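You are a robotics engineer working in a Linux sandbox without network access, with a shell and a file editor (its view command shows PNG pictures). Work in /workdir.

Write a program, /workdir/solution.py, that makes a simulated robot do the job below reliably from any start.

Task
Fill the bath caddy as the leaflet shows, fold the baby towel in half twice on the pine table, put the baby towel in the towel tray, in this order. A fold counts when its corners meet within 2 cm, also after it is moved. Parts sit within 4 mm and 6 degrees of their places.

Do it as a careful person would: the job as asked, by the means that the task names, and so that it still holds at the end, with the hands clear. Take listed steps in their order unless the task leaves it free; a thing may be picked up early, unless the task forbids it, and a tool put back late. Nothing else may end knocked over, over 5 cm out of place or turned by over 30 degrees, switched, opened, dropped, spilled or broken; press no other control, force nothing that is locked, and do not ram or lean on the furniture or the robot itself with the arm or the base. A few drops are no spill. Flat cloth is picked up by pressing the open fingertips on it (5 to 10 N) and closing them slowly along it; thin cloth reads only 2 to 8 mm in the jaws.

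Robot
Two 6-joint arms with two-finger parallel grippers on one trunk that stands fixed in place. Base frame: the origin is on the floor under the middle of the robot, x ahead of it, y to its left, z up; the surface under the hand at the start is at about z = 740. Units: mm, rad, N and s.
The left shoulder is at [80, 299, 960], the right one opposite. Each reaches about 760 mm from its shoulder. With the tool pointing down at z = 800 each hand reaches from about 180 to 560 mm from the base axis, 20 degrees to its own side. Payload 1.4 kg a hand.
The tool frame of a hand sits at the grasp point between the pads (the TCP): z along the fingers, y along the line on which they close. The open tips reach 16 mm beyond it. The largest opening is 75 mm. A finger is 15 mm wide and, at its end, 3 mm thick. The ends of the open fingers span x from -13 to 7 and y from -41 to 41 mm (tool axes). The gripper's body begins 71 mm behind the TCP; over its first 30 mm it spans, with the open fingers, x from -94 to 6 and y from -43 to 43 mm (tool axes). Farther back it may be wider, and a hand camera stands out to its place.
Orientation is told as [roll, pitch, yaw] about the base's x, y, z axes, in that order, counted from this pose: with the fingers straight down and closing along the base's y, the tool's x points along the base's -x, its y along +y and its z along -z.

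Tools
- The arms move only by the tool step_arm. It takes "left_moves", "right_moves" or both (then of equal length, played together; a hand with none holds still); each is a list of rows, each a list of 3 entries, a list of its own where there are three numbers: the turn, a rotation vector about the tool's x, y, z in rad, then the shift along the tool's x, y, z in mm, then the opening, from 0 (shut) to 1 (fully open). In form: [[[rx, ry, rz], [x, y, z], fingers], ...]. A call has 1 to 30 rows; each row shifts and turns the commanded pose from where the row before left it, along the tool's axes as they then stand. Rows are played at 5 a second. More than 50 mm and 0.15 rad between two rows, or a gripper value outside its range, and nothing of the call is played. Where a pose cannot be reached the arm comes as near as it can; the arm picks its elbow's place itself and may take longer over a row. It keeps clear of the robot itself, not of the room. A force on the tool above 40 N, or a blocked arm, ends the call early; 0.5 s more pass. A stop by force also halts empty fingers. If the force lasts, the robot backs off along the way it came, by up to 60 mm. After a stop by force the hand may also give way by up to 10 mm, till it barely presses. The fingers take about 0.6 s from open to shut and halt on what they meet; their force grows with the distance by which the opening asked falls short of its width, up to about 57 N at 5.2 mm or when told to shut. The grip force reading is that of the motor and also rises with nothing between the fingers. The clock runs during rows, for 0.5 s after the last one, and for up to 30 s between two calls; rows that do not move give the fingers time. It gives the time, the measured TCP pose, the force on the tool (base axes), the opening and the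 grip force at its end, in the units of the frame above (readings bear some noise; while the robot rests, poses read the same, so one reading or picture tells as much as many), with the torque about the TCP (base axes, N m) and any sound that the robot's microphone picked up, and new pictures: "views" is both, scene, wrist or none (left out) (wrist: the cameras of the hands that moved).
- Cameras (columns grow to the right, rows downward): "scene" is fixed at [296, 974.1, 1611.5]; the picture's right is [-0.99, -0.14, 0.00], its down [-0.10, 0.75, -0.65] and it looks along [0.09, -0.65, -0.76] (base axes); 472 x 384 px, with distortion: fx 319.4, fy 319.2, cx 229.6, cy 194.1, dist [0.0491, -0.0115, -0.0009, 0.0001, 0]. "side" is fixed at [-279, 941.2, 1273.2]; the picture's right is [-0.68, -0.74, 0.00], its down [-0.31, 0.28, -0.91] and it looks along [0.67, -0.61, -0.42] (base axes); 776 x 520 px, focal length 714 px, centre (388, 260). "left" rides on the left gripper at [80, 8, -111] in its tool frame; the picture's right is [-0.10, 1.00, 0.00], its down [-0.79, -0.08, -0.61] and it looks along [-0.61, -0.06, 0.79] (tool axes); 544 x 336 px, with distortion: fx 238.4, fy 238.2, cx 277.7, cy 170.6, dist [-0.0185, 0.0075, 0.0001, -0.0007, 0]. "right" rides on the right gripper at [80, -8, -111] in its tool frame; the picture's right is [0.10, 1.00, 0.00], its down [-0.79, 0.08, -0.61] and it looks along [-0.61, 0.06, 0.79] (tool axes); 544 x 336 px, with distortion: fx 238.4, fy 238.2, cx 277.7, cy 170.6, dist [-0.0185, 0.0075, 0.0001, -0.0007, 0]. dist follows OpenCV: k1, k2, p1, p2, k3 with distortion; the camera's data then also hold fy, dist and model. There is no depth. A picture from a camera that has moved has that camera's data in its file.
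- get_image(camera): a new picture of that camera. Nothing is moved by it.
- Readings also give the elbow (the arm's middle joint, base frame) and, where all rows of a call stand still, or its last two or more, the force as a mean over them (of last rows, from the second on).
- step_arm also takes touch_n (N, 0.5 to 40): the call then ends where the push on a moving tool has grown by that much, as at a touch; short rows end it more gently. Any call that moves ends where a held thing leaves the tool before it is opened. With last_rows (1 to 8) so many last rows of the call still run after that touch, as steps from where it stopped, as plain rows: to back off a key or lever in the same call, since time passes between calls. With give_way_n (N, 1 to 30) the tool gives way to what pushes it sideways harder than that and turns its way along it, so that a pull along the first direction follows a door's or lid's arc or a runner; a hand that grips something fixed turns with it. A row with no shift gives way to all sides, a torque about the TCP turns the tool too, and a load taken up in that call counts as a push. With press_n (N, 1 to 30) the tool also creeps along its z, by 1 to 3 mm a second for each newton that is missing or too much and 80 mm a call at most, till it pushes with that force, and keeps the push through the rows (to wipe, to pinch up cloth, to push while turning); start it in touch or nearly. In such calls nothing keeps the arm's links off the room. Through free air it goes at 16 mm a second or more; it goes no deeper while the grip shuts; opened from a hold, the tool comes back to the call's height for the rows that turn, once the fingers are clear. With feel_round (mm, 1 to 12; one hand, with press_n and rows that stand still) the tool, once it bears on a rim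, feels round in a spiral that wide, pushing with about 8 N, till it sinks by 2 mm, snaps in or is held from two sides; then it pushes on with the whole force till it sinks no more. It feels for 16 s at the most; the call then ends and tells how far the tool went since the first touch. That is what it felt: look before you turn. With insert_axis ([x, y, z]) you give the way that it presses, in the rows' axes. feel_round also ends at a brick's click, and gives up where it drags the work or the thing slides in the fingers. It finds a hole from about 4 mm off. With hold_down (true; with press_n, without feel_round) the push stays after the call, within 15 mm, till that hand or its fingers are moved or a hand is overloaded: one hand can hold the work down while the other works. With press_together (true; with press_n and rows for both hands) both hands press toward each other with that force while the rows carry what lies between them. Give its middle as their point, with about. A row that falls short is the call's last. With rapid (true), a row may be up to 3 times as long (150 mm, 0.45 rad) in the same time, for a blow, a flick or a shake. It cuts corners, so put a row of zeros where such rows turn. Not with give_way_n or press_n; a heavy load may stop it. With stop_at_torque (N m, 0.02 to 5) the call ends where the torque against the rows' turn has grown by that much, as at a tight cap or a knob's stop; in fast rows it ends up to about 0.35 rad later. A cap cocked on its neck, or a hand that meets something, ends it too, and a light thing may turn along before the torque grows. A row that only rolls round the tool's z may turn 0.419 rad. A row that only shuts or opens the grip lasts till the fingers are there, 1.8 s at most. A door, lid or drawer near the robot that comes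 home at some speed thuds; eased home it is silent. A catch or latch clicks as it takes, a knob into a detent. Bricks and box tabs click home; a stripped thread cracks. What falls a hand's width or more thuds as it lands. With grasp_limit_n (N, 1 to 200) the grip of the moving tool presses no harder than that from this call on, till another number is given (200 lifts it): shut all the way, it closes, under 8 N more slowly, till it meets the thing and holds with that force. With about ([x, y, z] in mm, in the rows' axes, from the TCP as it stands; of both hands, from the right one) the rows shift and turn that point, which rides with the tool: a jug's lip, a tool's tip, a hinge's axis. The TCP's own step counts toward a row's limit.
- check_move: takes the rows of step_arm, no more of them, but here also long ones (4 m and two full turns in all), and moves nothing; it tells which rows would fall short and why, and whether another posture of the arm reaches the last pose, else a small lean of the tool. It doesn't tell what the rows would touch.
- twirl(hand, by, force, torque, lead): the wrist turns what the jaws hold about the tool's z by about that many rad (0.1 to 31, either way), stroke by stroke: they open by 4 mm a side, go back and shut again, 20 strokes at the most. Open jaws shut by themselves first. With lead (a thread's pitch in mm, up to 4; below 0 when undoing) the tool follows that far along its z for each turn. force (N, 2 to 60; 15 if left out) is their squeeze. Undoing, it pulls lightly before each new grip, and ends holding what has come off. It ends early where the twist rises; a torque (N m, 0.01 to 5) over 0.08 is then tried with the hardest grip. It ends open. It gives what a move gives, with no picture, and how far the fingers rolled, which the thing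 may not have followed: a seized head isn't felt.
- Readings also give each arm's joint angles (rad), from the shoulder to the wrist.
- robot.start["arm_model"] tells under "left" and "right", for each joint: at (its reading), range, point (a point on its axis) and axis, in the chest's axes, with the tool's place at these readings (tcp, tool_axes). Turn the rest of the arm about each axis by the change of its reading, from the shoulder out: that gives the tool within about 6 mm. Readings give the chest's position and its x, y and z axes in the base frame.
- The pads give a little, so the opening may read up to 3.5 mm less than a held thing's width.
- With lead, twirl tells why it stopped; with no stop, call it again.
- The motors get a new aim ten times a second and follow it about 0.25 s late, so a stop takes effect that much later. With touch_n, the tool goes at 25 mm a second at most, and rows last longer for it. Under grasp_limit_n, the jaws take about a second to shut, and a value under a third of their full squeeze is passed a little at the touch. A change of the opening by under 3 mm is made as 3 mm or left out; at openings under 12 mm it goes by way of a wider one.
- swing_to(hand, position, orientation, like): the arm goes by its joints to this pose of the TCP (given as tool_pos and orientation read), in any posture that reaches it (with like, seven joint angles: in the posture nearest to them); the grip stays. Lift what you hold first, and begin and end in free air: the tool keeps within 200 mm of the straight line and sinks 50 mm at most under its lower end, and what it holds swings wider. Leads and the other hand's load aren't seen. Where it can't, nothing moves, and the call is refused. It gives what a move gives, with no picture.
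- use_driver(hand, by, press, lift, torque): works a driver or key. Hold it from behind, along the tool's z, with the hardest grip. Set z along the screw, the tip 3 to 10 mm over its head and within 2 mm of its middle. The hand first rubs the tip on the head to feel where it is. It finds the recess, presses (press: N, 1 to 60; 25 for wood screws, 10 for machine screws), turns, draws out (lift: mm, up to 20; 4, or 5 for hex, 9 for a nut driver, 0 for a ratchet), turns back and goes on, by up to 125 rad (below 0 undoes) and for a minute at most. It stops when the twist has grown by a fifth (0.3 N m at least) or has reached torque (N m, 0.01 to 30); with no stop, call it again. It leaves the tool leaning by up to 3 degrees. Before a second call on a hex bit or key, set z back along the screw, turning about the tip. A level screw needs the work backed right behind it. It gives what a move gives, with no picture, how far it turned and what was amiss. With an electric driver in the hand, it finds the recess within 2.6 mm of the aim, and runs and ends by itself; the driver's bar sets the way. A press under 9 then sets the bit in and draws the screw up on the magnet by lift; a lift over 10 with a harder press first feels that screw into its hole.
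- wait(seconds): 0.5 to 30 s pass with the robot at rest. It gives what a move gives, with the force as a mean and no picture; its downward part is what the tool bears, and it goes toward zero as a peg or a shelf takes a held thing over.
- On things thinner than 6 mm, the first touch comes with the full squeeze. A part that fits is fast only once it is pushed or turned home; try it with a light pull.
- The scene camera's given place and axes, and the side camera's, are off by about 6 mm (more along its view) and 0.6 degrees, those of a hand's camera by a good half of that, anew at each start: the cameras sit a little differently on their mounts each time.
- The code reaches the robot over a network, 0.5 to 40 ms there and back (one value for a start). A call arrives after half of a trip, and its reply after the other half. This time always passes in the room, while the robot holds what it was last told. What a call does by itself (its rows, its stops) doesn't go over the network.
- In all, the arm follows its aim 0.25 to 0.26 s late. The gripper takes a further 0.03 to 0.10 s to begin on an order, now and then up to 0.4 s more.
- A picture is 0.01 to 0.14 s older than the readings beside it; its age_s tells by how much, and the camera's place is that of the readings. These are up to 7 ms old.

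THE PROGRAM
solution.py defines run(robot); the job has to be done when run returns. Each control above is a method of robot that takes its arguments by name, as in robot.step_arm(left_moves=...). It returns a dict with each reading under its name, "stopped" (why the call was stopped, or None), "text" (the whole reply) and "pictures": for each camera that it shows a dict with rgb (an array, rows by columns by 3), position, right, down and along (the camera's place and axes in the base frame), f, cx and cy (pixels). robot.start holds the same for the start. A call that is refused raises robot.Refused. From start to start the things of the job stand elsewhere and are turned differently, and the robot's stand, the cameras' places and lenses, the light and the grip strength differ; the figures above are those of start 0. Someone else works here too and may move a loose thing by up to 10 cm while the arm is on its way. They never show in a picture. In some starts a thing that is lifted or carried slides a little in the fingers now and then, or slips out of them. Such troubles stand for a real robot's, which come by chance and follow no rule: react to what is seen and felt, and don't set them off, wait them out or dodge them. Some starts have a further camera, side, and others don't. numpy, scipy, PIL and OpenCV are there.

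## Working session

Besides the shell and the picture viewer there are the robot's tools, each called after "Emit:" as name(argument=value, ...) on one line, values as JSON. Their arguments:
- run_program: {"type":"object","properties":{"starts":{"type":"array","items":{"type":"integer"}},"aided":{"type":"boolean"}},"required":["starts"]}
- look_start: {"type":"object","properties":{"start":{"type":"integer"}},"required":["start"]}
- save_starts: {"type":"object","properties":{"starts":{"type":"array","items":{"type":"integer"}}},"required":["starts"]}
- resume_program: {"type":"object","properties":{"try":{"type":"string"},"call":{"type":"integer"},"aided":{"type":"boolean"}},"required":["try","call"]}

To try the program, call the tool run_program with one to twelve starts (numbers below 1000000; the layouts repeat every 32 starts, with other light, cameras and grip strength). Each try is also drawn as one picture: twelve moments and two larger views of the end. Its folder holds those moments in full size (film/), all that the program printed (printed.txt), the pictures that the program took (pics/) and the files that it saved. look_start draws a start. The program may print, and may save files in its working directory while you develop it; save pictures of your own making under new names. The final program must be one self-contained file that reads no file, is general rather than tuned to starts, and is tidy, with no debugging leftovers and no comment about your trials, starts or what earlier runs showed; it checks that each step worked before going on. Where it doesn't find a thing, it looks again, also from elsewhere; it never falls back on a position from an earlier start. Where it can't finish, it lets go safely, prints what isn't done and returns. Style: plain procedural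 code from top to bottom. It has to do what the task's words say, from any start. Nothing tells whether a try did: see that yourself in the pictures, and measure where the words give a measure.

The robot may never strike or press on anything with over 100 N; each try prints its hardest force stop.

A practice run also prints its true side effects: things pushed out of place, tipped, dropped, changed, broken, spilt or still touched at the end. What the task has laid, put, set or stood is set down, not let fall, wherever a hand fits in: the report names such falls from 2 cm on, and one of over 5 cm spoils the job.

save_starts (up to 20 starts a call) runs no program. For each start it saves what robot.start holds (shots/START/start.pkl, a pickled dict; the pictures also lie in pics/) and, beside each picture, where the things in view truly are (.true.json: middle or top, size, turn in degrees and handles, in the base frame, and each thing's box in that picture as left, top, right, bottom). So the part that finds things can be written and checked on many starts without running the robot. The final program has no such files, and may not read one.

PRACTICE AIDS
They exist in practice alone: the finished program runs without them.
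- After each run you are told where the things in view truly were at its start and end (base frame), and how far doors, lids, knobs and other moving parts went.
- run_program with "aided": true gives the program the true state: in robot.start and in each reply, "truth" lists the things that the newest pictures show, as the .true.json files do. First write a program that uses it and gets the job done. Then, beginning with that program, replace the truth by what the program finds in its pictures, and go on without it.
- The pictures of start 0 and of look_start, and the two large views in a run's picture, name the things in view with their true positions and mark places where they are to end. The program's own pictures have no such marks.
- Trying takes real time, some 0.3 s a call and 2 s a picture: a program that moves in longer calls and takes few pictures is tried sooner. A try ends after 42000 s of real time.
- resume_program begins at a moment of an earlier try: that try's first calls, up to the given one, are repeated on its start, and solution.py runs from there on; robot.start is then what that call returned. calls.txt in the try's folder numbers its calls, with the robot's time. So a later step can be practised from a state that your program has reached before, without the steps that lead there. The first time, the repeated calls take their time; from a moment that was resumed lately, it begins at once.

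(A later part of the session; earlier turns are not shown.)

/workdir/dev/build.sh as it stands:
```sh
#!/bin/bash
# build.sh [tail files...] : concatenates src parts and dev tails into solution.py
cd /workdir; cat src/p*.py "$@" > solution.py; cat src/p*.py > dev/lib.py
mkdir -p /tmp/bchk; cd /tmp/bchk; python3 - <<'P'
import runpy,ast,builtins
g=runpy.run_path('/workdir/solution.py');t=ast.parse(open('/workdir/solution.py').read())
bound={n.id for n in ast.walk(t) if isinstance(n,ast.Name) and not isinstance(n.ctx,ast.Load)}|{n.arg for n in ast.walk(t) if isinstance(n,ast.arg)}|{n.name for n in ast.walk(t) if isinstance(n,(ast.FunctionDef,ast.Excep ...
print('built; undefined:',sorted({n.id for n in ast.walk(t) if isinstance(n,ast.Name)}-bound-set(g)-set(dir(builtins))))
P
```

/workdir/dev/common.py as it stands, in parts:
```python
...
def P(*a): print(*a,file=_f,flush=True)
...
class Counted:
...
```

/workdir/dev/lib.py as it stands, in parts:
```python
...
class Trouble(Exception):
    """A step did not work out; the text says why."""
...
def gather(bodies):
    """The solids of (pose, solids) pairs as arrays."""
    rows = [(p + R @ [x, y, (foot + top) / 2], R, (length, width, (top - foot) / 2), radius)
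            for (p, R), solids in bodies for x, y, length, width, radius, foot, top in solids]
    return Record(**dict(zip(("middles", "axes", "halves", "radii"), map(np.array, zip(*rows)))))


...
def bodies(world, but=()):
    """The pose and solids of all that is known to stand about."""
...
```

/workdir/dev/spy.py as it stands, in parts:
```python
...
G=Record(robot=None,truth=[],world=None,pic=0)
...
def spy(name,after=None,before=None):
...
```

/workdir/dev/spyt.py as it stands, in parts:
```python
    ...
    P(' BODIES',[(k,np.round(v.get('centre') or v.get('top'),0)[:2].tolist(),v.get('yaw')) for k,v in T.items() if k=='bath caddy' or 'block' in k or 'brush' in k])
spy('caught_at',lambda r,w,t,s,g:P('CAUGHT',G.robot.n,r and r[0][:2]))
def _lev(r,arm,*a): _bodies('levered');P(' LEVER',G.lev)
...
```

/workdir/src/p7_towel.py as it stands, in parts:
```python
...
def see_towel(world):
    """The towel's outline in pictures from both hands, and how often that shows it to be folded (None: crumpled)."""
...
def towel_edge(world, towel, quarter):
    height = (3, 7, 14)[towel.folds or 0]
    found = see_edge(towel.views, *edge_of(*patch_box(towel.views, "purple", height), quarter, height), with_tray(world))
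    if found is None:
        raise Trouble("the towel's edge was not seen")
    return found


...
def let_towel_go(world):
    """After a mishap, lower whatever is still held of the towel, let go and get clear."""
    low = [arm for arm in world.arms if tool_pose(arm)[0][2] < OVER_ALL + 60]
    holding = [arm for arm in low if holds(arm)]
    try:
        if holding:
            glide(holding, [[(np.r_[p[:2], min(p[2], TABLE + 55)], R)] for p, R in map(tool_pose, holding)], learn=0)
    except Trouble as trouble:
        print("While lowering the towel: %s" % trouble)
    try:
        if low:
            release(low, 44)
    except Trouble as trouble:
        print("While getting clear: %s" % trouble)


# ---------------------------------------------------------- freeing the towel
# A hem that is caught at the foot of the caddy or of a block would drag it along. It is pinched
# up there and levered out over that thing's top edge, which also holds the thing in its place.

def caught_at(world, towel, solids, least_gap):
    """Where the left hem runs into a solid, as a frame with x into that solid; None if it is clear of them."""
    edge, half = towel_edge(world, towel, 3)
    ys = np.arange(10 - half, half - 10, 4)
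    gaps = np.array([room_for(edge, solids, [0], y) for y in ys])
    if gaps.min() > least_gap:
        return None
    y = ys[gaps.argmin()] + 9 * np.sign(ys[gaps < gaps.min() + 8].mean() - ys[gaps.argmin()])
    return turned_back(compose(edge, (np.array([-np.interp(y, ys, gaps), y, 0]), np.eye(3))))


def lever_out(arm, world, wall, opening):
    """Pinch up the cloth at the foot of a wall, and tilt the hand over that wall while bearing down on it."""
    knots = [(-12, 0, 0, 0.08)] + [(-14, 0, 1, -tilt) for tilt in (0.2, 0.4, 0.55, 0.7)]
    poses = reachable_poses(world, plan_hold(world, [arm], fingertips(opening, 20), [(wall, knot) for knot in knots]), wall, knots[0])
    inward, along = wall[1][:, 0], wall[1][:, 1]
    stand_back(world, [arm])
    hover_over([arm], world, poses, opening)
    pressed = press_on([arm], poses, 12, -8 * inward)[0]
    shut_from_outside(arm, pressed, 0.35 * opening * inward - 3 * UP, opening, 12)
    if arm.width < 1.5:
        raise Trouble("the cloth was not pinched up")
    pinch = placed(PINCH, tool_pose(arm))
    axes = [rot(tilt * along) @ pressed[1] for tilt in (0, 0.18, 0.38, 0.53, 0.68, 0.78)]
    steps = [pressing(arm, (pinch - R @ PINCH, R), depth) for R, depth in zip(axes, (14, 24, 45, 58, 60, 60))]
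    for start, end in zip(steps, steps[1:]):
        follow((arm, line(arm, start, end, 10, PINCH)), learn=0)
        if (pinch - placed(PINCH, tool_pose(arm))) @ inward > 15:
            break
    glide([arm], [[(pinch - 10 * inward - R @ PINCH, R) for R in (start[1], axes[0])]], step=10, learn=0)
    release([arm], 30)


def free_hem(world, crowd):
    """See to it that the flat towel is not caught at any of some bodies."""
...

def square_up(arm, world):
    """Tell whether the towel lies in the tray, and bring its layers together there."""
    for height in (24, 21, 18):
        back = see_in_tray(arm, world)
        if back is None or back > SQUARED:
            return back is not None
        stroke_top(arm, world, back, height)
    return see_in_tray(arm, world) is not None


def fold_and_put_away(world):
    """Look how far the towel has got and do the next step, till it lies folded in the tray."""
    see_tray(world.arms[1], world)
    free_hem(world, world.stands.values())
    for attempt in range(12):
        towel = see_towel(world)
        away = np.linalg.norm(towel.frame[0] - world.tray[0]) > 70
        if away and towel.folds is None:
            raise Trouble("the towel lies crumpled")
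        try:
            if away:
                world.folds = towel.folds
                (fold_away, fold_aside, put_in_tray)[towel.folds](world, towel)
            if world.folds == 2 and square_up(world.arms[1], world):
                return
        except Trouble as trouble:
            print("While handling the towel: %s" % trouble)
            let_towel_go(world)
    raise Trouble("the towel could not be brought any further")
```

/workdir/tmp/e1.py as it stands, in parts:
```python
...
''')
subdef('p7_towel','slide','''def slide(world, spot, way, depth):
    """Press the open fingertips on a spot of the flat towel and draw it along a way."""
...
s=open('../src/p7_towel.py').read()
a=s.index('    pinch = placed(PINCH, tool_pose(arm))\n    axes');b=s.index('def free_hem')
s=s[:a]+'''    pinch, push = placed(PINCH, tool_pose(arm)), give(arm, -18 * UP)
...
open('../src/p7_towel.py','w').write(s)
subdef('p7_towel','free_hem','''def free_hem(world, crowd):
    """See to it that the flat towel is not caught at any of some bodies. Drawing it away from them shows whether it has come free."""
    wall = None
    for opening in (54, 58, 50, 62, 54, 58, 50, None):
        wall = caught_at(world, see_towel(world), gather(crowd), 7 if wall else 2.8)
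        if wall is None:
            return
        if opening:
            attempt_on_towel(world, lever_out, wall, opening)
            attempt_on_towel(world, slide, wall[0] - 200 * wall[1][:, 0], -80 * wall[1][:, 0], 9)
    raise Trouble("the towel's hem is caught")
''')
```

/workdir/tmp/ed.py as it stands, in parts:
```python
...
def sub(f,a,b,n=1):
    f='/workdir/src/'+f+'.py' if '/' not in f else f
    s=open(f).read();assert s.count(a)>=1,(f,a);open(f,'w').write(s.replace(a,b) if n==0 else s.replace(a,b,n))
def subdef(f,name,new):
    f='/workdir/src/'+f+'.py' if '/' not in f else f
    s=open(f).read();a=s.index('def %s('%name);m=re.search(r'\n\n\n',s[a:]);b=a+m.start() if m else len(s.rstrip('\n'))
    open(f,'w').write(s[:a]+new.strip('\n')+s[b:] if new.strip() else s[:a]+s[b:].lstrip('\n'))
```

```bash
cd /workdir && cat src/p1_arm.py
```

```text
# ---------------------------------------------------------------- kinematics

DOWNWARD = np.diag([-1.0, 1.0, -1.0])
WRIST_TO_TCP = np.array([44.0, 0.0, 166.3])
FOREARM = np.hypot(60.0, 245.0)
JOINT_LOW = np.array([-1.9, -1.535, 0.035, -1.535, -1.535, -2.059])
JOINT_HIGH = np.array([1.9, 2.059, 3.054, 1.535, 1.535, 2.059])


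def rot_x(a):
    c, s = np.cos(a), np.sin(a)
    return np.array([[1, 0, 0], [0, c, -s], [0, s, c]])


def rot_y(a):
    c, s = np.cos(a), np.sin(a)
    return np.array([[c, 0, s], [0, 1, 0], [-s, 0, c]])


def rot_z(a):
    c, s = np.cos(a), np.sin(a)
    return np.array([[c, -s, 0], [s, c, 0], [0, 0, 1]])


def rot(vector):
    return cv2.Rodrigues(np.array(vector, float))[0]


def rot_vector(R):
    return Rotation.from_matrix(R).as_rotvec()


def unit(vector):
    return vector / np.linalg.norm(vector)


def wrap(a, period=2 * np.pi):
    return (a + period / 2) % period - period / 2


def yaw_of(R):
    return np.arctan2(R[1, 0], R[0, 0])


def compose(a, b):
    return a[0] + a[1] @ b[0], a[1] @ b[1]


def invert(pose):
    return -pose[1].T @ pose[0], pose[1].T


def placed(points, pose):
    return points @ pose[1].T + pose[0]


def tool_axes(yaw, lean=0.0):
    """Fingers closing level, across the direction yaw, with their tips leaning toward it."""
    return rot_z(yaw) @ rot_y(-lean) @ DOWNWARD


def shoulder(arm):
    return np.array([60.0, 300.0 * arm.side, 960.0]) + arm.shift


def as_drawn(arm):
    """The arm without its calibration, as its readings have it."""
    return Record(side=arm.side, shift=np.zeros(3), tilt=np.eye(3))


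def heading(arm, point):
    return np.arctan2(point[1] - 300.0 * arm.side, point[0] - 60.0)


def chain(arm, q):
    """The tool's pose, and a point on and the direction of each joint's axis."""
    base = arm.tilt @ rot_z(q[0])
    upper = base @ rot_y(q[1])
    fore = upper @ rot_y(q[2])
    hand = fore @ rot_y(q[3])
    R = hand @ rot_x(q[4]) @ rot_z(q[5])
    points = shoulder(arm) + np.cumsum(
        [np.zeros(3), base[:, 0] * 20, upper[:, 2] * 264, fore @ [-60, 0, 245], hand[:, 2] * 74, np.zeros(3)], 0)
    axes = np.array([base[:, 2], base[:, 1], base[:, 1], base[:, 1], hand[:, 0], R[:, 2]])
    return points[5] + R @ WRIST_TO_TCP, R, points, axes


def forward(arm, q):
    return chain(arm, q)[:2]


def inverse(arm, p, R):
    """Joint angles for a tool pose, or None beyond the arm's length."""
    w = (p - R @ WRIST_TO_TCP - shoulder(arm)) @ arm.tilt
    turn = np.arctan2(w[1], w[0])
    M = rot_z(-turn) @ arm.tilt.T @ R
    pitch = np.arctan2(M[0, 2], M[2, 2]) % (2 * np.pi)
    N = rot_y(-pitch) @ M
    u, v = np.hypot(w[0], w[1]) - 20 - 74 * np.sin(pitch), w[2] - 74 * np.cos(pitch)
    c = (u * u + v * v - 264 ** 2 - FOREARM ** 2) / (2 * 264 * FOREARM)
    if abs(c) > 1:
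        return None
    bend = np.arccos(c)
    q1 = np.arctan2(u, v) - np.arctan2(FOREARM * np.sin(bend), 264 + FOREARM * np.cos(bend))
    q2 = bend + np.arctan2(60, 245)
    return np.array([turn, q1, q2, pitch - q1 - q2, np.arctan2(-N[1, 2], N[2, 2]), np.arctan2(-N[0, 1], N[0, 0])])


def motors_for(arm, p, R):
    """Motor angles that bring the calibrated tool to a pose, or None."""
    q = inverse(arm, np.asarray(p, float), R)
    return None if q is None else q - arm.offsets


def slack(q):
    """How far a posture is from the ends of the joints and from the stretched elbow."""
    if q is None:
        return -1.0
    return min((q - JOINT_LOW).min(), (JOINT_HIGH - q).min(), (q[2] - 0.42) / 2)


def elbow_bend(arm, q):
    """The elbow's angle, less what a forward shift of the shoulder takes of it. Under about 1, the tool strays from its readings."""
    return 0.24 + np.arccos(min(np.cos(q[2] - 0.24) + max(arm.shift[0], 0) / 129, 1))


def reaches(arm, p, R, margin=0.04):
    return slack(motors_for(arm, p, R)) > margin


# -------------------------------------------------------------------- motion
# A joint sticks until its command leads it by a certain angle. That lead is added
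# to the commands, and trimmed from the readings wherever the arm stops in free air.

GEAR_PLAY = np.array([0.35, 0.06, 0.025, 0.06, 0.1, 0.12])
PLAY_ENDS = np.array([0.008, 0.04, 0.03, 0.03, 0.03, 0.03])
RUN_IN = np.array([[0.006, 0.008, 0.012, 0.012, 0.008, 0.01], [0.006, 0.026, 0.012, 0.012, 0.008, 0.01]])
STIFFNESS = np.array([80, 80, 80, 10, 10, 10]) * 1000.0
ROW_UNITS = np.repeat([np.radians(0.01), 0.1], 3)


def read_pose(reply, hand):
    R = Rotation.from_euler("xyz", reply[hand + "_orientation"]).as_matrix() @ DOWNWARD
    return np.array(reply[hand + "_tool_pos"], float), R


def take_readings(arm, reply):
    q = inverse(as_drawn(arm), *read_pose(reply, arm.hand))
    arm.q = arm.q if q is None else q
    arm.width = reply[arm.hand + "_gripper_width"]


def new_arm(robot, hand):
    arm = Record(robot=robot, hand=hand, side=1 if hand == "left" else -1, grip=1.0, q=None,
                 offsets=np.zeros(6), shift=np.zeros(3), tilt=np.eye(3), trim=np.zeros((2, 6)), remainder=np.zeros(6))
    take_readings(arm, robot.start)
    arm.command = arm.q.copy()
    p, R = read_pose(robot.start, hand)
    view = view_of(robot.start["pictures"][hand])
    arm.mount = arm.given_mount = (R.T @ (view.p - p), R.T @ view.R)
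    return arm


def new_arms(robot):
    both = [new_arm(robot, "left"), new_arm(robot, "right")]
    for arm in both:
        arm.both = both
    return both


def gear_angles(arm):
    """The motor angles less the play that the motors' pull takes up."""
    return arm.q - GEAR_PLAY * np.clip(arm.command - arm.q, -PLAY_ENDS, PLAY_ENDS)


def tool_pose(arm):
    return forward(arm, gear_angles(arm) + arm.offsets)


def leads(arm, q):
    """The leads at which the joints begin to turn backward (row 0) and forward (row 1)."""
    reach = np.linalg.norm((chain(arm, q)[2][4] - shoulder(arm))[:2])
    band = np.array([6.5, 6 + 0.048 * reach, 16.5, 18, 16, 13]) * 1e-3
    middle = np.array([0, -4, 0, -1, 0, 0]) * 1e-3
    return np.array([middle - band, middle + band]) + arm.trim


def row_between(arm, a, b, grip):
    """The row from one joint command to another; what its rounding loses is carried over."""
    (pa, Ra), (pb, Rb) = forward(arm, a), forward(arm, b)
    wanted = np.r_[rot_vector(Ra.T @ Rb), Ra.T @ (pb - pa)] + arm.remainder
    row = np.round(wanted / ROW_UNITS) * ROW_UNITS
    arm.remainder = wanted - row
    return [row[:3].tolist(), row[3:].tolist(), float(grip)]


def row_size(arm, a, b):
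    """The way between two joint commands, as a share of the longest row."""
    (pa, Ra), (pb, Rb) = forward(arm, a), forward(arm, b)
    return max(np.linalg.norm(pb - pa) / 45, np.linalg.norm(rot_vector(Ra.T @ Rb)) / 0.135)


def regain_command(arm, reply):
    """Where either arm was stopped, or this one fell short, its command is unknown: set it to the pose that the arm has."""
    take_readings(arm, reply)
    arm.command, arm.remainder = arm.q.copy(), np.zeros(6)
    try:
        take_readings(arm, arm.robot.swing_to(hand=arm.hand, position=reply[arm.hand + "_tool_pos"], like=reply[arm.hand + "_joint angles"],
                                              orientation=reply[arm.hand + "_orientation"]))
    except arm.robot.Refused:
        pass


def play(tracks, **options):
    """Send joint commands. A track is (arm, commands, openings); all are equally long."""
    arms = [track[0] for track in tracks]
    rows, sent = [], [[arm.command for arm in arms]]
    for k in range(len(tracks[0][1])):
        starts, goals = sent[-1], [np.clip(track[1][k], JOINT_LOW + 0.002, JOINT_HIGH - 0.002) for track in tracks]
        parts = 1
        while any(row_size(arm, a + (b - a) * n / parts, a + (b - a) * (n + 1) / parts) > 1
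                  for arm, a, b in zip(arms, starts, goals) for n in range(parts)):
            parts += 1
        for n in range(parts):
            sent.append([a + (b - a) * (n + 1) / parts for a, b in zip(starts, goals)])
            rows.append([row_between(arm, a, b, track[2][k]) for arm, a, b, track in zip(arms, sent[-2], sent[-1], tracks)])
    for first in range(0, len(rows), 30):
        last = min(first + 30, len(rows))
        moves = {arm.hand + "_moves": [row[i] for row in rows[first:last]] for i, arm in enumerate(arms)}
        try:
            reply = arms[0].robot.step_arm(**moves, **options)
        except arms[0].robot.Refused as refusal:
            raise Trouble("a move was refused: %s" % refusal)
        for i, arm in enumerate(arms):
            take_readings(arm, reply)
            arm.command, arm.grip = sent[last][i], rows[last - 1][i][2]
        if reply["stopped"]:
            for arm in arms[0].both:
                regain_command(arm, reply)
            raise Trouble(str(reply["stopped"]))
    return reply


def with_leads(arm, postures):
    """Commands that make the joints follow a list of postures, and each joint's last run in one direction."""
    lead, at, run, commands = arm.command - arm.q, arm.q.copy(), np.zeros(6), []
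    for q in postures:
        step = np.where(np.abs(q - at) > 0.0012, q - at, 0)
        backward, onward = leads(arm, q)
        lead = np.where(step > 0, onward, np.where(step < 0, backward, lead))
        run = np.where(run * step < 0, step, run + step)
        at = at + step
        commands.append(at + lead)
    return commands, run


def follow(*tracks, rest=1, learn=0.15, settle=0, **options):
    """Run (arm, postures) tracks together and come to rest; learn is 0 where the tool may touch something.
    Settling rows hardly move, and even out the scatter of the last step."""
    plans = [(arm, *with_leads(arm, postures)) for arm, postures in tracks]
    ends = [0.0005 * (k % 2) for k in range(1, settle + 1)] + [0] * rest
    reply = play([(arm, commands + [commands[-1] + end * np.sign(run) for end in ends], [arm.grip] * (len(commands) + len(ends)))
                  for arm, commands, run in plans], **options)
    for (arm, postures), (_, _, run) in zip(tracks, plans):
        for j in np.flatnonzero(np.abs(run) > 0.003):
            arm.trim[int(run[j] > 0), j] += learn * np.clip(postures[-1][j] - arm.q[j], -0.02, 0.02)
        arm.trim = arm.trim.clip(-0.03, 0.03)
        if learn and np.abs(postures[-1] - arm.q).max() > 0.05:
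            regain_command(arm, reply)
            arm.trim[:] = 0
    return reply


def line(arm, start, end, step, about=np.zeros(3), count=None):
    """Postures on the straight way between two tool poses; about is the tool's point that goes straight."""
    (pa, Ra), (pb, Rb) = start, end
    a, b = pa + Ra @ about, np.asarray(pb, float) + Rb @ about
    turn = rot_vector(Ra.T @ Rb)
    count = count or int(max(np.linalg.norm(b - a) / step, np.linalg.norm(turn) / (step * 0.004))) + 1
    postures = []
    for k in range(1, count + 1):
        R = Ra @ rot(turn * k / count)
        postures.append(motors_for(arm, a + (b - a) * k / count - R @ about, R))
    if min(slack(q) for q in postures) < -0.03:
        raise Trouble("a pose is out of reach")
    return postures


def run_in(arm, p, R, back, rows=4):
    """Postures that come to a pose from p + back so that every joint ends turning one known way."""
    goal, start = motors_for(arm, p, R), motors_for(arm, p + back, R)
    if goal is None or start is None:
        raise Trouble("a pose is out of reach")
    way = np.where(goal - start < -0.002, -1, 1)
    span = way * np.maximum(np.abs(goal - start), np.where(way > 0, RUN_IN[1], RUN_IN[0]))
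    return [goal - span * k / rows for k in (rows, *range(rows, -1, -1))]


def move(arm, p, R, back=None, within=2.0, tries=4, step=30.0, about=np.zeros(3)):
    """Go straight to a pose. With back, arrive from that offset, again and again till the tool's
    point about is within so many mm. Gives the error left."""
    p = np.asarray(p, float)
    if back is None:
        follow((arm, line(arm, tool_pose(arm), (p, R), step, about)))
    for attempt in range(0 if back is None else tries):
        way = line(arm, tool_pose(arm), (p + back, R), step, about)[:-1]
        follow((arm, way + run_in(arm, p, R, back)), learn=0.6 / (1 + 0.4 * attempt), settle=4)
        error = miss(arm, p, R, about)
        if np.linalg.norm(error - 0.6 * back * (error @ back) / (back @ back)) < within:
            break
        if attempt and np.linalg.norm(error) > 9:
            raise Trouble("the hand did not get to its goal")
    return miss(arm, p, R, about)


def miss(arm, p, R, about=np.zeros(3)):
    """The way from where the tool's point about is to where a pose puts it."""
    at, axes = tool_pose(arm)
    return p - at + (R - axes) @ about


def sink(arm, p, R, about, depth):
    """From a pose that was reached from above, go on down step by step till the tool bears on something.
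    Gives the way from that pose to where the tool's point about met it, or to the end."""
    before = motors_for(arm, p, R)
    lead, ways = arm.command - before, [-miss(arm, p, R, about)]
    drops = np.unique(np.minimum(np.cumsum([0, 3, 3, 3, 3] + [4] * 20), depth))
    for k in range(1, len(drops)):
        q = line(arm, (p, R), (p - drops[k] * UP, R), 0, count=1)[0]
        play([(arm, [q + lead + end * np.sign(q - before) for end in (0, 0.0005, 0, 0)], [arm.grip] * 4)])
        ways.append(-miss(arm, p, R, about))
        if k > 2 and ways[k - 2][2] - ways[k][2] < 0.45 * (drops[k] - drops[k - 2]):
            return np.r_[ways[k - 1][:2], ways[k][2]]
        before = q
    return ways[-1]


def push_with(arm, force):
    """Let a tool that bears on something push with a further force."""
    p, _, points, axes = chain(arm, arm.q + arm.offsets)
    more = np.cross(axes, p - points) @ force / STIFFNESS
    play([(arm, [arm.command + more * k / 3 for k in (1, 2, 3, 3)], [arm.grip] * 4)])


def joint_line(start, goal, step=0.09):
    count = int(np.abs(goal - start).max() / step) + 1
    return [start + (goal - start) * (k + 1) / count for k in range(count)]


def swing(arm, goal):
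    """Go by the joints to a posture."""
    follow((arm, joint_line(arm.q, goal)), rest=3, learn=0.15)


def set_fingers(arm, opening, rows=1, **options):
    """Go to an opening in mm, evenly over so many rows."""
    grips = np.linspace(min(arm.grip, max(arm.width, opening) / 75), opening / 75, rows + 1)[1:].clip(0, 1)
    return play([(arm, [arm.command] * (rows + 1), [*grips, grips[-1]])], **options)
```

```bash
cd /workdir/tmp && cp -r ../src ../src_130 && python3 e1.py && cat > e2.py <<'E'
from ed import *
subdef('p7_towel','free_hem','''def free_hem(world, crowd):
    """See to it that the flat towel is not caught at any of some bodies. Drawing it away from them shows whether it has come free."""
    wall = None
    for opening in (54, 58, 50, 62, 54, 58, 50, None):
        wall = try_on_towel(world, caught_at, gather(crowd), 7 if wall else 2.8)
        if wall is None:
            return
        if opening:
            try_on_towel(world, lever_out, wall, opening)
            try_on_towel(world, slide, wall[0] - 200 * wall[1][:, 0], -80 * wall[1][:, 0], 9)
    raise Trouble("the towel's hem is caught")
''')
sub('p7_towel','def caught_at(world, towel, solids, least_gap):','def caught_at(world, solids, least_gap):')
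sub('p7_towel','edge, half = towel_edge(world, towel, 3)','edge, half = towel_edge(world, see_towel(world), 3)')
sub('p7_towel','def lever_out(arm, world, wall, opening):','def lever_out(world, wall, opening):')
sub('p7_towel','''    knots = [(-12, 0, 0, 0.08)] +''','''    arm, knots = world.arms[0], [(-12, 0, 0, 0.08)] +''')
sub('p7_towel','''        print("While getting clear: %s" % trouble)
''','''        print("While getting clear: %s" % trouble)


def try_on_towel(world, step, *arguments):
    """Give what a step gives, or None after a mishap."""
    try:
        return step(world, *arguments)
    except Trouble as trouble:
        print("While handling the towel: %s" % trouble)
        let_towel_go(world)
''')
sub('p7_towel','''        try:
            if away:
                world.folds = towel.folds
                (fold_away, fold_aside, put_in_tray)[towel.folds](world, towel)
            if world.folds == 2 and square_up(world.arms[1], world):
                return
        except Trouble as trouble:
            print("While handling the towel: %s" % trouble)
            let_towel_go(world)
''','''        if away:
            world.folds = towel.folds
            try_on_towel(world, (fold_away, fold_aside, put_in_tray)[towel.folds], towel)
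        if world.folds == 2 and try_on_towel(world, square_up):
            return
''')
sub('p7_towel','''def square_up(arm, world):
    """Tell whether the towel lies in the tray, and bring its layers together there."""
''','''def square_up(world):
    """Tell whether the towel lies in the tray, and bring its layers together there."""
    arm = world.arms[1]
''')
E
python3 e2.py; cd ..; sed -i "s/spy('caught_at',lambda r,w,t,s,g:/spy('caught_at',lambda r,*a:/" dev/spyt.py; cat dev/tail_x.py; cat dev/tail_t.py; sed -n '/^def lever_out/,/^def free_hem/p' src/p7_towel.py; cat dev/tail_pry.py
```

```text
def shut_slowly(arm, pose, way, opening, rows):
    commands = with_leads(arm, line(arm, pose, (pose[0] + way, pose[1]), 1, count=rows))[0]
    grips = [width / 75 * (width > 12) for width in np.linspace(opening, 0, rows+1)[1:]]
    try:
        play([(arm, commands + commands[-1:], grips + [0])], grasp_limit_n=200)
    except Trouble as trouble:
        P(trouble);set_jaws([arm], 0)
def draw(world,wall,n):
    L,Rt=world.arms
    frame=(wall[0]+n*200,wall[1]);ends=[(frame,(0,0,0,0)),((frame[0]+n*75,frame[1]),(0,0,0,0))]
    flat = Record(**{**vars(SINGLE), "apart": 0.0, "splay": 0.0})
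    hold=plan_hold(world,[Rt],flat,ends)
    start, end = (reachable_poses(world, hold, *stop) for stop in ends)
    view_table(L,world,(wall[0]-[60,-40,0])[:2]);P(L.robot.n)
    hover_over(hold.arms, world, start, hold.opening)
    press_on(hold.arms, start, 9)
    glide(hold.arms, [[(end[0][0] - 9 * UP, end[0][1])]], step=8, learn=0)
    release(hold.arms, hold.opening);_bodies('drawn')
    stand_back(world,[L]);look(L);P(L.robot.n)
def run(robot):
    robot,L,Rt=auto(robot,[('079_start1',73),('079_start5',73),('119_start36',689)]);world=robot.extra
    def tell(tag,pose):
        r=robot.last
        P(tag,L.width,-miss(L,*pose,PINCH),rot_vector(tool_pose(L)[1]@pose[1].T)*100,r['left_force'],r['left_ft_torque'])
    try:
        if world.tray is None: see_tray(Rt,world)
        towel=see_towel(world)
        edge,half=towel_edge(world,towel,3)
        ys=np.arange(22-half,half-22,4)
        crowd=[(world.caddy,CADDY_SOLIDS),*world.stands.values()]
        gaps,pose=min(((np.array([room_for(edge,gather([body]),[0],y) for y in ys]),body[0]) for body in crowd),key=lambda item:item[0].min())
        y=np.average(ys,weights=np.exp(-gaps/1.))
        P('gap',gaps.min(),y,ys[gaps.argmin()])
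        wall=turned_back(compose(edge,(np.array([-np.interp(y,ys,gaps),y,0]),np.eye(3))));n=-wall[1][:,0];P(wall[0])
        knots=[(-14,0,1,-a) for a in (.2,.4,.55,.7)]
        for opening in (46,58,70):
            W=Record(opening=opening,upright=20,splay=0,apart=0,taut=0,start=(-12,0,0,.08))
            hold=plan_hold(world,[L],W,[(wall,k) for k in [W.start]+knots]);poses=reachable_poses(world,hold,wall,hold.start);P(hold.cost,hold.asides)
            stand_back(world,[L]);hover_over([L],world,poses,opening)
            p,R=press_on([L],poses,12,8*n)[0];tell('on',poses[0])
            shut_slowly(L,(p,R),-n*opening*.35-3*UP,opening,12);tell('shut',poses[0]);_bodies('shut')
            if L.width>1.5: break
            release([L],0)
        at=placed(PINCH,tool_pose(L));down=-(UP+.3*rot_z(heading(L,at))[:,0])
        def tilted(a,d):
            Q=rot((a+.08)*wall[1][:,1])@R;return at+d*down-Q@PINCH,Q
        last=tilted(-.08,14)
        for a,d in ((.1,24),(.3,45),(.45,58),(.6,60),(.7,60)):
            try: follow((L,line(L,last,tilted(a,d),10,PINCH)),learn=0);last=tilted(a,d)
            except Trouble as t: P(t);break
            tell(a,tilted(a,0));_bodies('tilt')
        at=at+10*n
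        glide([L],[[tilted(.6,0),tilted(0,0)]],step=10,learn=0);tell(0,tilted(0,0))
        release([L],30);_bodies('end')
        draw(world,turned_back(edge),n)
    except Exception: P(traceback.format_exc()[-600:])

def run(robot):
    robot=Counted(robot);G.robot=robot;L,Rt,cad=setup(robot);robot.arms=[L,Rt];robot.cap=450
    world=robot.extra=true_world(robot,cad);world.arms=[L,Rt];world.folds=0;world.eased=False
    try: fold_and_put_away(world)
    except Exception: P(traceback.format_exc()[-400:])
    except Cap: P('Error: CAP')
def lever_out(world, wall, opening):
    """Pinch up the cloth at the foot of a wall, and tilt the hand over that wall while bearing down on it."""
    arm, knots = world.arms[0], [(-12, 0, 0, 0.08)] + [(-14, 0, 1, -tilt) for tilt in (0.2, 0.4, 0.55, 0.7)]
    poses = reachable_poses(world, plan_hold(world, [arm], fingertips(opening, 20), [(wall, knot) for knot in knots]), wall, knots[0])
    inward, along = wall[1][:, 0], wall[1][:, 1]
    stand_back(world, [arm])
    hover_over([arm], world, poses, opening)
    pressed = press_on([arm], poses, 12, -8 * inward)[0]
    shut_from_outside(arm, pressed, 0.35 * opening * inward - 3 * UP, opening, 12)
    if arm.width < 1.5:
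        raise Trouble("the cloth was not pinched up")
    pinch, push = placed(PINCH, tool_pose(arm)), give(arm, -18 * UP)
    axes = [rot(tilt * along) @ pressed[1] for tilt in (0, 0.2, 0.4, 0.55, 0.78)]
    steps = [(pinch + share * push - R @ PINCH, R) for R, share in zip(axes, (0.25, 0.45, 0.85, 1, 1))]
    for start, end in zip(steps, steps[1:]):
        follow((arm, line(arm, start, end, 6, PINCH)), learn=0)
    glide([arm], [[(pinch - 10 * inward - R @ PINCH, R) for R in (axes[3], axes[0])]], step=10, learn=0)
    release([arm], 30)


def free_hem(world, crowd):

def shut_slowly(arm, pose, way, opening, rows):
    commands = with_leads(arm, line(arm, pose, (pose[0] + way, pose[1]), 1, count=rows))[0]
    grips = [width / 75 * (width > 12) for width in np.linspace(opening, 0, rows+1)[1:]]
    try:
        play([(arm, commands + commands[-1:], grips + [0])], grasp_limit_n=200)
    except Trouble as trouble:
        P(trouble);set_jaws([arm], 0)
def draw(world,wall,n):
    L,Rt=world.arms
    frame=(wall[0]+n*200,wall[1]);ends=[(frame,(0,0,0,0)),((frame[0]+n*75,frame[1]),(0,0,0,0))]
    flat = Record(**{**vars(SINGLE), "apart": 0.0, "splay": 0.0})
    hold=plan_hold(world,[Rt],flat,ends)
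    start, end = (reachable_poses(world, hold, *stop) for stop in ends)
    view_table(L,world,(wall[0]-[60,-40,0])[:2]);P(L.robot.n)
    hover_over(hold.arms, world, start, hold.opening)
    press_on(hold.arms, start, 9)
    glide(hold.arms, [[(end[0][0] - 9 * UP, end[0][1])]], step=8, learn=0)
    release(hold.arms, hold.opening);_bodies('drawn')
    stand_back(world,[L]);look(L);P(L.robot.n)
def run(robot):
    robot,L,Rt=auto(robot,[('079_start1',73),('079_start5',73),('119_start36',689)]);world=robot.extra
    def tell(tag,pose):
        r=robot.last
        P(tag,L.width,-miss(L,*pose,PINCH),rot_vector(tool_pose(L)[1]@pose[1].T)*100,r['left_force'],r['left_ft_torque'])
    try:
        if world.tray is None: see_tray(Rt,world)
        towel=see_towel(world)
        edge,half=towel_edge(world,towel,3)
        ys=np.arange(22-half,half-22,4)
        crowd=[(world.caddy,CADDY_SOLIDS),*world.stands.values()]
        gaps,pose=min(((np.array([room_for(edge,gather([body]),[0],y) for y in ys]),body[0]) for body in crowd),key=lambda item:item[0].min())
        y=np.average(ys,weights=np.exp(-gaps/1.))
        P('gap',gaps.min(),y,ys[gaps.argmin()])
        wall=turned_back(compose(edge,(np.array([-np.interp(y,ys,gaps),y,0]),np.eye(3))));n=-wall[1][:,0];P(wall[0])
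        knots=[(-14,0,1,-a) for a in (.2,.4,.55,.7)]
        for opening in (46,58,70):
            W=Record(opening=opening,upright=20,splay=0,apart=0,taut=0,start=(-12,0,0,.08))
            hold=plan_hold(world,[L],W,[(wall,k) for k in [W.start]+knots]);poses=reachable_poses(world,hold,wall,hold.start);P(hold.cost,hold.asides)
            stand_back(world,[L]);hover_over([L],world,poses,opening)
            p,R=press_on([L],poses,12,8*n)[0];tell('on',poses[0])
            shut_slowly(L,(p,R),-n*opening*.35-3*UP,opening,12);tell('shut',poses[0]);_bodies('shut')
            if L.width>1.5: break
            release([L],0)
        at=placed(PINCH,tool_pose(L));down=-(UP+.3*rot_z(heading(L,at))[:,0])
        def tilted(a,d):
            Q=rot((a+.08)*wall[1][:,1])@R;return at+d*down-Q@PINCH,Q
        last=tilted(-.08,14)
        for a,d in ((.1,24),(.3,45),(.45,58),(.6,60),(.7,60)):
            try: follow((L,line(L,last,tilted(a,d),10,PINCH)),learn=0);last=tilted(a,d)
            except Trouble as t: P(t);break
            tell(a,tilted(a,0));_bodies('tilt')
        at=at+10*n
        glide([L],[[tilted(.6,0),tilted(0,0)]],step=10,learn=0);tell(0,tilted(0,0))
        release([L],30);_bodies('end')
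        draw(world,turned_back(edge),n)
    except Exception: P(traceback.format_exc()[-600:])
```

```bash
cd /workdir && cat > dev/tail_lt.py <<'E'

def _begin(world): G.robot.arms=world.arms;G.robot.extra=world
spy('calibrate_arms',None,_begin)
def fill_caddy(*a): pass
_run=run
def run(robot):
    robot=G.robot=Counted(robot);robot.cap=900
    try: _run(robot)
    except Exception: P(traceback.format_exc()[-600:])
    except Cap: P('Error: CAP')
    robot.cap=1e9;P('OVER',robot.n)
E
dev/build.sh dev/common.py dev/spy.py dev/spyt.py dev/tail_lt.py
```

```text
built; undefined: ['RESUME']
```

Emit:
run_program(starts=[97,161,193,225,165,197], aided=true)

```text
start 97: the program ran to its end; ended at 539 s after 356 calls; force stops 0; side effects: none; picture: runs/131_start97/film.png
truly, at the start (base frame, mm): bath caddy middle [515.0, 324.0, 760.0], turned -81.0 degrees; bath foam bottle middle [493.0, 675.0, 802.0], turned 38.0 degrees; shampoo bottle middle [398.0, 644.0, 799.0], turned 143.0 degrees; body milk bottle middle [370.0, 428.0, 794.0], turned -31.0 degrees; massage oil bottle middle [635.0, 515.0, 789.0], turned -174.0 degrees; caddy divider middle [264.0, 499.0, 769.0], turned -57.0 degrees; caddy divider middle [292.0, 456.0, 769.0], turned -57.0 degrees; baby soap middle [316.0, 587.0, 752.0], turned 131.0 degrees; cream jar middle [560.0, 583.0, 763.0], turned -170.0 degrees; little duck middle [320.0, 318.0, 764.0], turned 78.0 degrees; baby hairbrush middle [310.0, 212.0, 805.0], turned -81.0 degrees; bath thermometer middle [371.0, 225.0, 797.0], turned -81.0 degrees; baby towel middle [442.0, 63.0, 745.0], its own corners [[269.0, 186.0, 743.0], [280.0, -73.0, 743.0], [615.0, -36.0, 743.0], [604.0, 191.0, 743.0]], 96%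 lying open; pine table top [595.0, 200.0, 740.0], turned -90.0 degrees; towel tray top [474.0, -237.0, 744.0], turned -87.0 degrees; slotted block middle [278.0, 478.0, 750.0], turned -57.0 degrees
truly, at the end (base frame, mm): bath caddy middle [515.0, 324.0, 760.0], turned -81.0 degrees; bath foam bottle middle [493.0, 675.0, 802.0], turned 38.0 degrees; shampoo bottle middle [398.0, 644.0, 799.0], turned 143.0 degrees; body milk bottle middle [370.0, 428.0, 794.0], turned -31.0 degrees; massage oil bottle middle [635.0, 515.0, 789.0], turned -174.0 degrees; caddy divider middle [264.0, 499.0, 769.0], turned -57.0 degrees; caddy divider middle [292.0, 456.0, 769.0], turned -57.0 degrees; baby soap middle [316.0, 587.0, 752.0], turned 131.0 degrees; cream jar middle [560.0, 583.0, 763.0], turned -170.0 degrees; little duck middle [320.0, 318.0, 764.0], turned 78.0 degrees; baby hairbrush middle [310.0, 212.0, 805.0], turned -81.0 degrees; bath thermometer middle [371.0, 225.0, 797.0], turned -81.0 degrees; baby towel middle [467.0, -225.0, 756.0], its own corners [[523.0, -147.0, 754.0], [522.0, -146.0, 760.0], [524.0, -155.0, 776.0], [530.0, -147.0, 747.0]], 27% lying open; pine table top [595.0, 200.0, 740.0], turned -90.0 degrees; towel tray top [474.0, -237.0, 744.0], turned -87.0 degrees; slotted block middle [278.0, 478.0, 750.0], turned -57.0 degrees
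While handling the towel: stopped in row 4 (left hand): the held thing left the tool; the commanded pose is now the measured one
While handling the towel: the arms fell short of their goal
The caddy is filled, and the towel lies folded in the tray. Not done: nothing.

start 161: the program ran to its end; ended at 511 s after 334 calls; force stops 0; side effects: none; picture: runs/131_start161/film.png
truly, at the start (base frame, mm): bath caddy middle [515.0, 324.0, 760.0], turned -81.0 degrees; bath foam bottle middle [493.0, 675.0, 802.0], turned 38.0 degrees; shampoo bottle middle [398.0, 644.0, 799.0], turned 143.0 degrees; body milk bottle middle [370.0, 428.0, 794.0], turned -31.0 degrees; massage oil bottle middle [635.0, 515.0, 789.0], turned -174.0 degrees; caddy divider middle [264.0, 499.0, 769.0], turned -57.0 degrees; caddy divider middle [292.0, 456.0, 769.0], turned -57.0 degrees; baby soap middle [316.0, 587.0, 752.0], turned 131.0 degrees; cream jar middle [560.0, 583.0, 763.0], turned -170.0 degrees; little duck middle [320.0, 318.0, 764.0], turned 78.0 degrees; baby hairbrush middle [310.0, 212.0, 805.0], turned -81.0 degrees; bath thermometer middle [371.0, 225.0, 797.0], turned -81.0 degrees; baby towel middle [442.0, 63.0, 745.0], its own corners [[269.0, 186.0, 743.0], [280.0, -73.0, 743.0], [615.0, -36.0, 743.0], [604.0, 191.0, 743.0]], 96% lying open; pine table top [595.0, 200.0, 740.0], turned -90.0 degrees; towel tray top [474.0, -237.0, 744.0], turned -87.0 degrees; slotted block middle [278.0, 478.0, 750.0], turned -57.0 degrees
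truly, at the end (base frame, mm): bath caddy middle [515.0, 324.0, 760.0], turned -81.0 degrees; bath foam bottle middle [493.0, 675.0, 802.0], turned 38.0 degrees; shampoo bottle middle [398.0, 644.0, 799.0], turned 143.0 degrees; body milk bottle middle [370.0, 428.0, 794.0], turned -31.0 degrees; massage oil bottle middle [635.0, 515.0, 789.0], turned -174.0 degrees; caddy divider middle [264.0, 499.0, 769.0], turned -57.0 degrees; caddy divider middle [292.0, 456.0, 769.0], turned -57.0 degrees; baby soap middle [316.0, 587.0, 752.0], turned 131.0 degrees; cream jar middle [560.0, 583.0, 763.0], turned -170.0 degrees; little duck middle [320.0, 318.0, 764.0], turned 78.0 degrees; baby hairbrush middle [310.0, 212.0, 805.0], turned -81.0 degrees; bath thermometer middle [371.0, 225.0, 797.0], turned -81.0 degrees; baby towel middle [469.0, -223.0, 756.0], its own corners [[519.0, -149.0, 753.0], [532.0, -146.0, 752.0], [545.0, -163.0, 763.0], [535.0, -147.0, 747.0]], 27% lying open; pine table top [595.0, 200.0, 740.0], turned -90.0 degrees; towel tray top [474.0, -237.0, 744.0], turned -86.0 degrees; slotted block middle [278.0, 478.0, 750.0], turned -57.0 degrees
The caddy is filled, and the towel lies folded in the tray. Not done: nothing.

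start 193: the program ran to its end; ended at 601 s after 374 calls; force stops 0; side effects: none; picture: runs/131_start193/film.png
truly, at the start (base frame, mm): bath caddy middle [515.0, 324.0, 760.0], turned -81.0 degrees; bath foam bottle middle [493.0, 675.0, 802.0], turned 38.0 degrees; shampoo bottle middle [398.0, 644.0, 799.0], turned 143.0 degrees; body milk bottle middle [370.0, 428.0, 794.0], turned -31.0 degrees; massage oil bottle middle [635.0, 515.0, 789.0], turned -174.0 degrees; caddy divider middle [264.0, 499.0, 769.0], turned -57.0 degrees; caddy divider middle [292.0, 456.0, 769.0], turned -57.0 degrees; baby soap middle [316.0, 587.0, 752.0], turned 131.0 degrees; cream jar middle [560.0, 583.0, 763.0], turned -170.0 degrees; little duck middle [320.0, 318.0, 764.0], turned 78.0 degrees; baby hairbrush middle [310.0, 212.0, 805.0], turned -81.0 degrees; bath thermometer middle [371.0, 225.0, 797.0], turned -81.0 degrees; baby towel middle [442.0, 63.0, 745.0], its own corners [[269.0, 186.0, 743.0], [280.0, -73.0, 743.0], [615.0, -36.0, 743.0], [604.0, 191.0, 743.0]], 96% lying open; pine table top [595.0, 200.0, 740.0], turned -90.0 degrees; towel tray top [474.0, -237.0, 744.0], turned -87.0 degrees; slotted block middle [278.0, 478.0, 750.0], turned -57.0 degrees
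truly, at the end (base frame, mm): bath caddy middle [515.0, 323.0, 760.0], turned -81.0 degrees; bath foam bottle middle [493.0, 675.0, 802.0], turned 38.0 degrees; shampoo bottle middle [398.0, 644.0, 799.0], turned 143.0 degrees; body milk bottle middle [370.0, 428.0, 794.0], turned -31.0 degrees; massage oil bottle middle [635.0, 515.0, 789.0], turned -174.0 degrees; caddy divider middle [264.0, 499.0, 769.0], turned -57.0 degrees; caddy divider middle [292.0, 456.0, 769.0], turned -57.0 degrees; baby soap middle [316.0, 587.0, 752.0], turned 131.0 degrees; cream jar middle [560.0, 583.0, 763.0], turned -170.0 degrees; little duck middle [320.0, 318.0, 764.0], turned 78.0 degrees; baby hairbrush middle [310.0, 212.0, 805.0], turned -81.0 degrees; bath thermometer middle [371.0, 225.0, 797.0], turned -81.0 degrees; baby towel middle [469.0, -229.0, 756.0], its own corners [[525.0, -146.0, 755.0], [535.0, -155.0, 758.0], [539.0, -172.0, 765.0], [533.0, -149.0, 747.0]], 27% lying open; pine table top [595.0, 200.0, 740.0], turned -90.0 degrees; towel tray top [474.0, -237.0, 744.0], turned -87.0 degrees; slotted block middle [278.0, 478.0, 750.0], turned -57.0 degrees
While handling the towel: the cloth was not pinched up
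While handling the towel: the arms fell short of their goal
The caddy is filled, and the towel lies folded in the tray. Not done: nothing.

start 225: the program ran to its end; ended at 460 s after 309 calls; force stops 0; side effects: none; picture: runs/131_start225/film.png
truly, at the start (base frame, mm): bath caddy middle [515.0, 324.0, 760.0], turned -81.0 degrees; bath foam bottle middle [493.0, 675.0, 802.0], turned 38.0 degrees; shampoo bottle middle [398.0, 644.0, 799.0], turned 143.0 degrees; body milk bottle middle [370.0, 428.0, 794.0], turned -31.0 degrees; massage oil bottle middle [635.0, 515.0, 789.0], turned -174.0 degrees; caddy divider middle [264.0, 499.0, 769.0], turned -57.0 degrees; caddy divider middle [292.0, 456.0, 769.0], turned -57.0 degrees; baby soap middle [316.0, 587.0, 752.0], turned 131.0 degrees; cream jar middle [560.0, 583.0, 763.0], turned -170.0 degrees; little duck middle [320.0, 318.0, 764.0], turned 78.0 degrees; baby hairbrush middle [310.0, 212.0, 805.0], turned -81.0 degrees; bath thermometer middle [371.0, 225.0, 797.0], turned -81.0 degrees; baby towel middle [442.0, 63.0, 745.0], its own corners [[269.0, 186.0, 743.0], [280.0, -73.0, 743.0], [615.0, -36.0, 743.0], [604.0, 191.0, 743.0]], 96% lying open; pine table top [595.0, 200.0, 740.0], turned -90.0 degrees; towel tray top [474.0, -237.0, 744.0], turned -87.0 degrees; brush block middle [340.0, 220.0, 756.0], turned -81.0 degrees
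truly, at the end (base frame, mm): bath caddy middle [515.0, 324.0, 760.0], turned -81.0 degrees; bath foam bottle middle [493.0, 675.0, 802.0], turned 38.0 degrees; shampoo bottle middle [398.0, 644.0, 799.0], turned 143.0 degrees; body milk bottle middle [370.0, 428.0, 794.0], turned -31.0 degrees; massage oil bottle middle [635.0, 515.0, 789.0], turned -174.0 degrees; caddy divider middle [264.0, 499.0, 769.0], turned -57.0 degrees; caddy divider middle [292.0, 456.0, 769.0], turned -57.0 degrees; baby soap middle [316.0, 587.0, 752.0], turned 131.0 degrees; cream jar middle [560.0, 583.0, 763.0], turned -170.0 degrees; little duck middle [320.0, 318.0, 764.0], turned 78.0 degrees; baby hairbrush middle [310.0, 212.0, 805.0], turned -81.0 degrees; bath thermometer middle [371.0, 225.0, 797.0], turned -81.0 degrees; baby towel middle [471.0, -220.0, 756.0], its own corners [[532.0, -146.0, 754.0], [543.0, -148.0, 758.0], [544.0, -156.0, 764.0], [539.0, -148.0, 747.0]], 26% lying open; pine table top [595.0, 200.0, 740.0], turned -90.0 degrees; towel tray top [474.0, -237.0, 744.0], turned -87.0 degrees; slotted block middle [278.0, 478.0, 750.0], turned -57.0 degrees
The caddy is filled, and the towel lies folded in the tray. Not done: nothing.

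start 165: the program ran to its end; ended at 462 s after 309 calls; force stops 0; side effects: none; picture: runs/131_start165/film.png
truly, at the start (base frame, mm): bath caddy middle [469.0, 328.0, 760.0], turned -89.0 degrees; bath foam bottle middle [634.0, 426.0, 802.0], turned -35.0 degrees; shampoo bottle middle [381.0, 678.0, 799.0], turned -38.0 degrees; body milk bottle middle [454.0, 510.0, 794.0], turned 0.0 degrees; massage oil bottle middle [525.0, 513.0, 789.0], turned 46.0 degrees; caddy divider middle [292.0, 632.0, 769.0], turned -107.0 degrees; caddy divider middle [277.0, 582.0, 769.0], turned -107.0 degrees; baby soap middle [284.0, 479.0, 752.0], turned -9.0 degrees; cream jar middle [466.0, 585.0, 763.0], turned -153.0 degrees; little duck middle [333.0, 367.0, 764.0], turned 167.0 degrees; baby hairbrush middle [235.0, 258.0, 805.0], turned -96.0 degrees; bath thermometer middle [297.0, 254.0, 797.0], turned -96.0 degrees; baby towel middle [458.0, 71.0, 745.0], its own corners [[289.0, 198.0, 743.0], [292.0, -60.0, 743.0], [628.0, -32.0, 743.0], [623.0, 194.0, 743.0]], 95% lying open; pine table top [595.0, 200.0, 740.0], turned -90.0 degrees; towel tray top [469.0, -257.0, 744.0], turned -80.0 degrees; slotted block middle [284.0, 607.0, 750.0], turned -107.0 degrees
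truly, at the end (base frame, mm): bath caddy middle [469.0, 327.0, 760.0], turned -89.0 degrees; bath foam bottle middle [634.0, 426.0, 802.0], turned -35.0 degrees; shampoo bottle middle [381.0, 678.0, 799.0], turned -38.0 degrees; body milk bottle middle [454.0, 510.0, 794.0], turned 0.0 degrees; massage oil bottle middle [525.0, 513.0, 789.0], turned 46.0 degrees; caddy divider middle [292.0, 632.0, 769.0], turned -107.0 degrees; caddy divider middle [277.0, 582.0, 769.0], turned -107.0 degrees; baby soap middle [284.0, 479.0, 752.0], turned -9.0 degrees; cream jar middle [466.0, 585.0, 763.0], turned -153.0 degrees; little duck middle [333.0, 367.0, 764.0], turned 167.0 degrees; baby hairbrush middle [235.0, 258.0, 805.0], turned -96.0 degrees; bath thermometer middle [297.0, 254.0, 797.0], turned -96.0 degrees; baby towel middle [460.0, -241.0, 756.0], its own corners [[514.0, -160.0, 754.0], [516.0, -159.0, 760.0], [518.0, -170.0, 766.0], [523.0, -162.0, 747.0]], 27% lying open; pine table top [595.0, 200.0, 740.0], turned -90.0 degrees; towel tray top [469.0, -257.0, 744.0], turned -80.0 degrees; brush block middle [266.0, 258.0, 756.0], turned -96.0 degrees
The caddy is filled, and the towel lies folded in the tray. Not done: nothing.

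start 197: the program ran to its end; ended at 356 s after 230 calls; force stops 1, the hardest at 40 N; side effects: none; picture: runs/131_start197/film.png
truly, at the start (base frame, mm): bath caddy middle [469.0, 328.0, 760.0], turned -89.0 degrees; bath foam bottle middle [634.0, 426.0, 802.0], turned -35.0 degrees; shampoo bottle middle [381.0, 678.0, 799.0], turned -38.0 degrees; body milk bottle middle [454.0, 510.0, 794.0], turned 0.0 degrees; massage oil bottle middle [525.0, 513.0, 789.0], turned 46.0 degrees; caddy divider middle [292.0, 632.0, 769.0], turned -107.0 degrees; caddy divider middle [277.0, 582.0, 769.0], turned -107.0 degrees; baby soap middle [284.0, 479.0, 752.0], turned -9.0 degrees; cream jar middle [466.0, 585.0, 763.0], turned -153.0 degrees; little duck middle [333.0, 367.0, 764.0], turned 167.0 degrees; baby hairbrush middle [235.0, 258.0, 805.0], turned -96.0 degrees; bath thermometer middle [297.0, 254.0, 797.0], turned -96.0 degrees; baby towel middle [458.0, 71.0, 745.0], its own corners [[289.0, 198.0, 743.0], [292.0, -60.0, 743.0], [628.0, -32.0, 743.0], [623.0, 194.0, 743.0]], 95% lying open; pine table top [595.0, 200.0, 740.0], turned -90.0 degrees; towel tray top [469.0, -257.0, 744.0], turned -80.0 degrees; brush block middle [266.0, 258.0, 756.0], turned -96.0 degrees
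truly, at the end (base frame, mm): bath caddy middle [397.0, 272.0, 760.0], turned -100.0 degrees; bath foam bottle middle [634.0, 426.0, 802.0], turned -35.0 degrees; shampoo bottle middle [381.0, 678.0, 799.0], turned -38.0 degrees; body milk bottle middle [454.0, 510.0, 794.0], turned 0.0 degrees; massage oil bottle middle [525.0, 513.0, 789.0], turned 46.0 degrees; caddy divider middle [292.0, 632.0, 769.0], turned -107.0 degrees; caddy divider middle [277.0, 582.0, 769.0], turned -107.0 degrees; baby soap middle [284.0, 479.0, 752.0], turned -9.0 degrees; cream jar middle [466.0, 585.0, 763.0], turned -153.0 degrees; little duck middle [267.0, 353.0, 755.0], turned 114.0 degrees; baby hairbrush middle [210.0, 266.0, 805.0], turned -105.0 degrees; bath thermometer middle [267.0, 254.0, 797.0], turned -91.0 degrees; baby towel middle [366.0, 39.0, 751.0], its own corners [[392.0, 175.0, 783.0], [449.0, -68.0, 749.0], [447.0, -89.0, 743.0], [460.0, 125.0, 745.0]], 46% lying open; pine table top [595.0, 200.0, 740.0], turned -90.0 degrees; towel tray top [469.0, -257.0, 744.0], turned -80.0 degrees; brush block middle [240.0, 261.0, 756.0], turned -105.0 degrees
While handling the towel: stopped in row 5 (left hand): the force on the tool passed its limit at 40 N (the readings are from after the stop); the commanded pose is now the measured one
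While handling the towel: the arms fell short of their goal
Stopped, because the towel lies crumpled. Not done: the first divider is not in its place in the caddy; the second divider is not in its place in the caddy; the soap is not in its place in the caddy; the cream jar is not in its place in the caddy; the duck is not in its place in the caddy; the bath foam bottle is not in its place in the caddy; the shampoo bottle is not in its place in the caddy; the body milk bottle is not in its place in the caddy; the massage oil bottle is not in its place in the caddy; the hairbrush is not in its place in the caddy; the thermometer is not in its place in the caddy; the towel is not folded twice; the towel is not in the tray.
```

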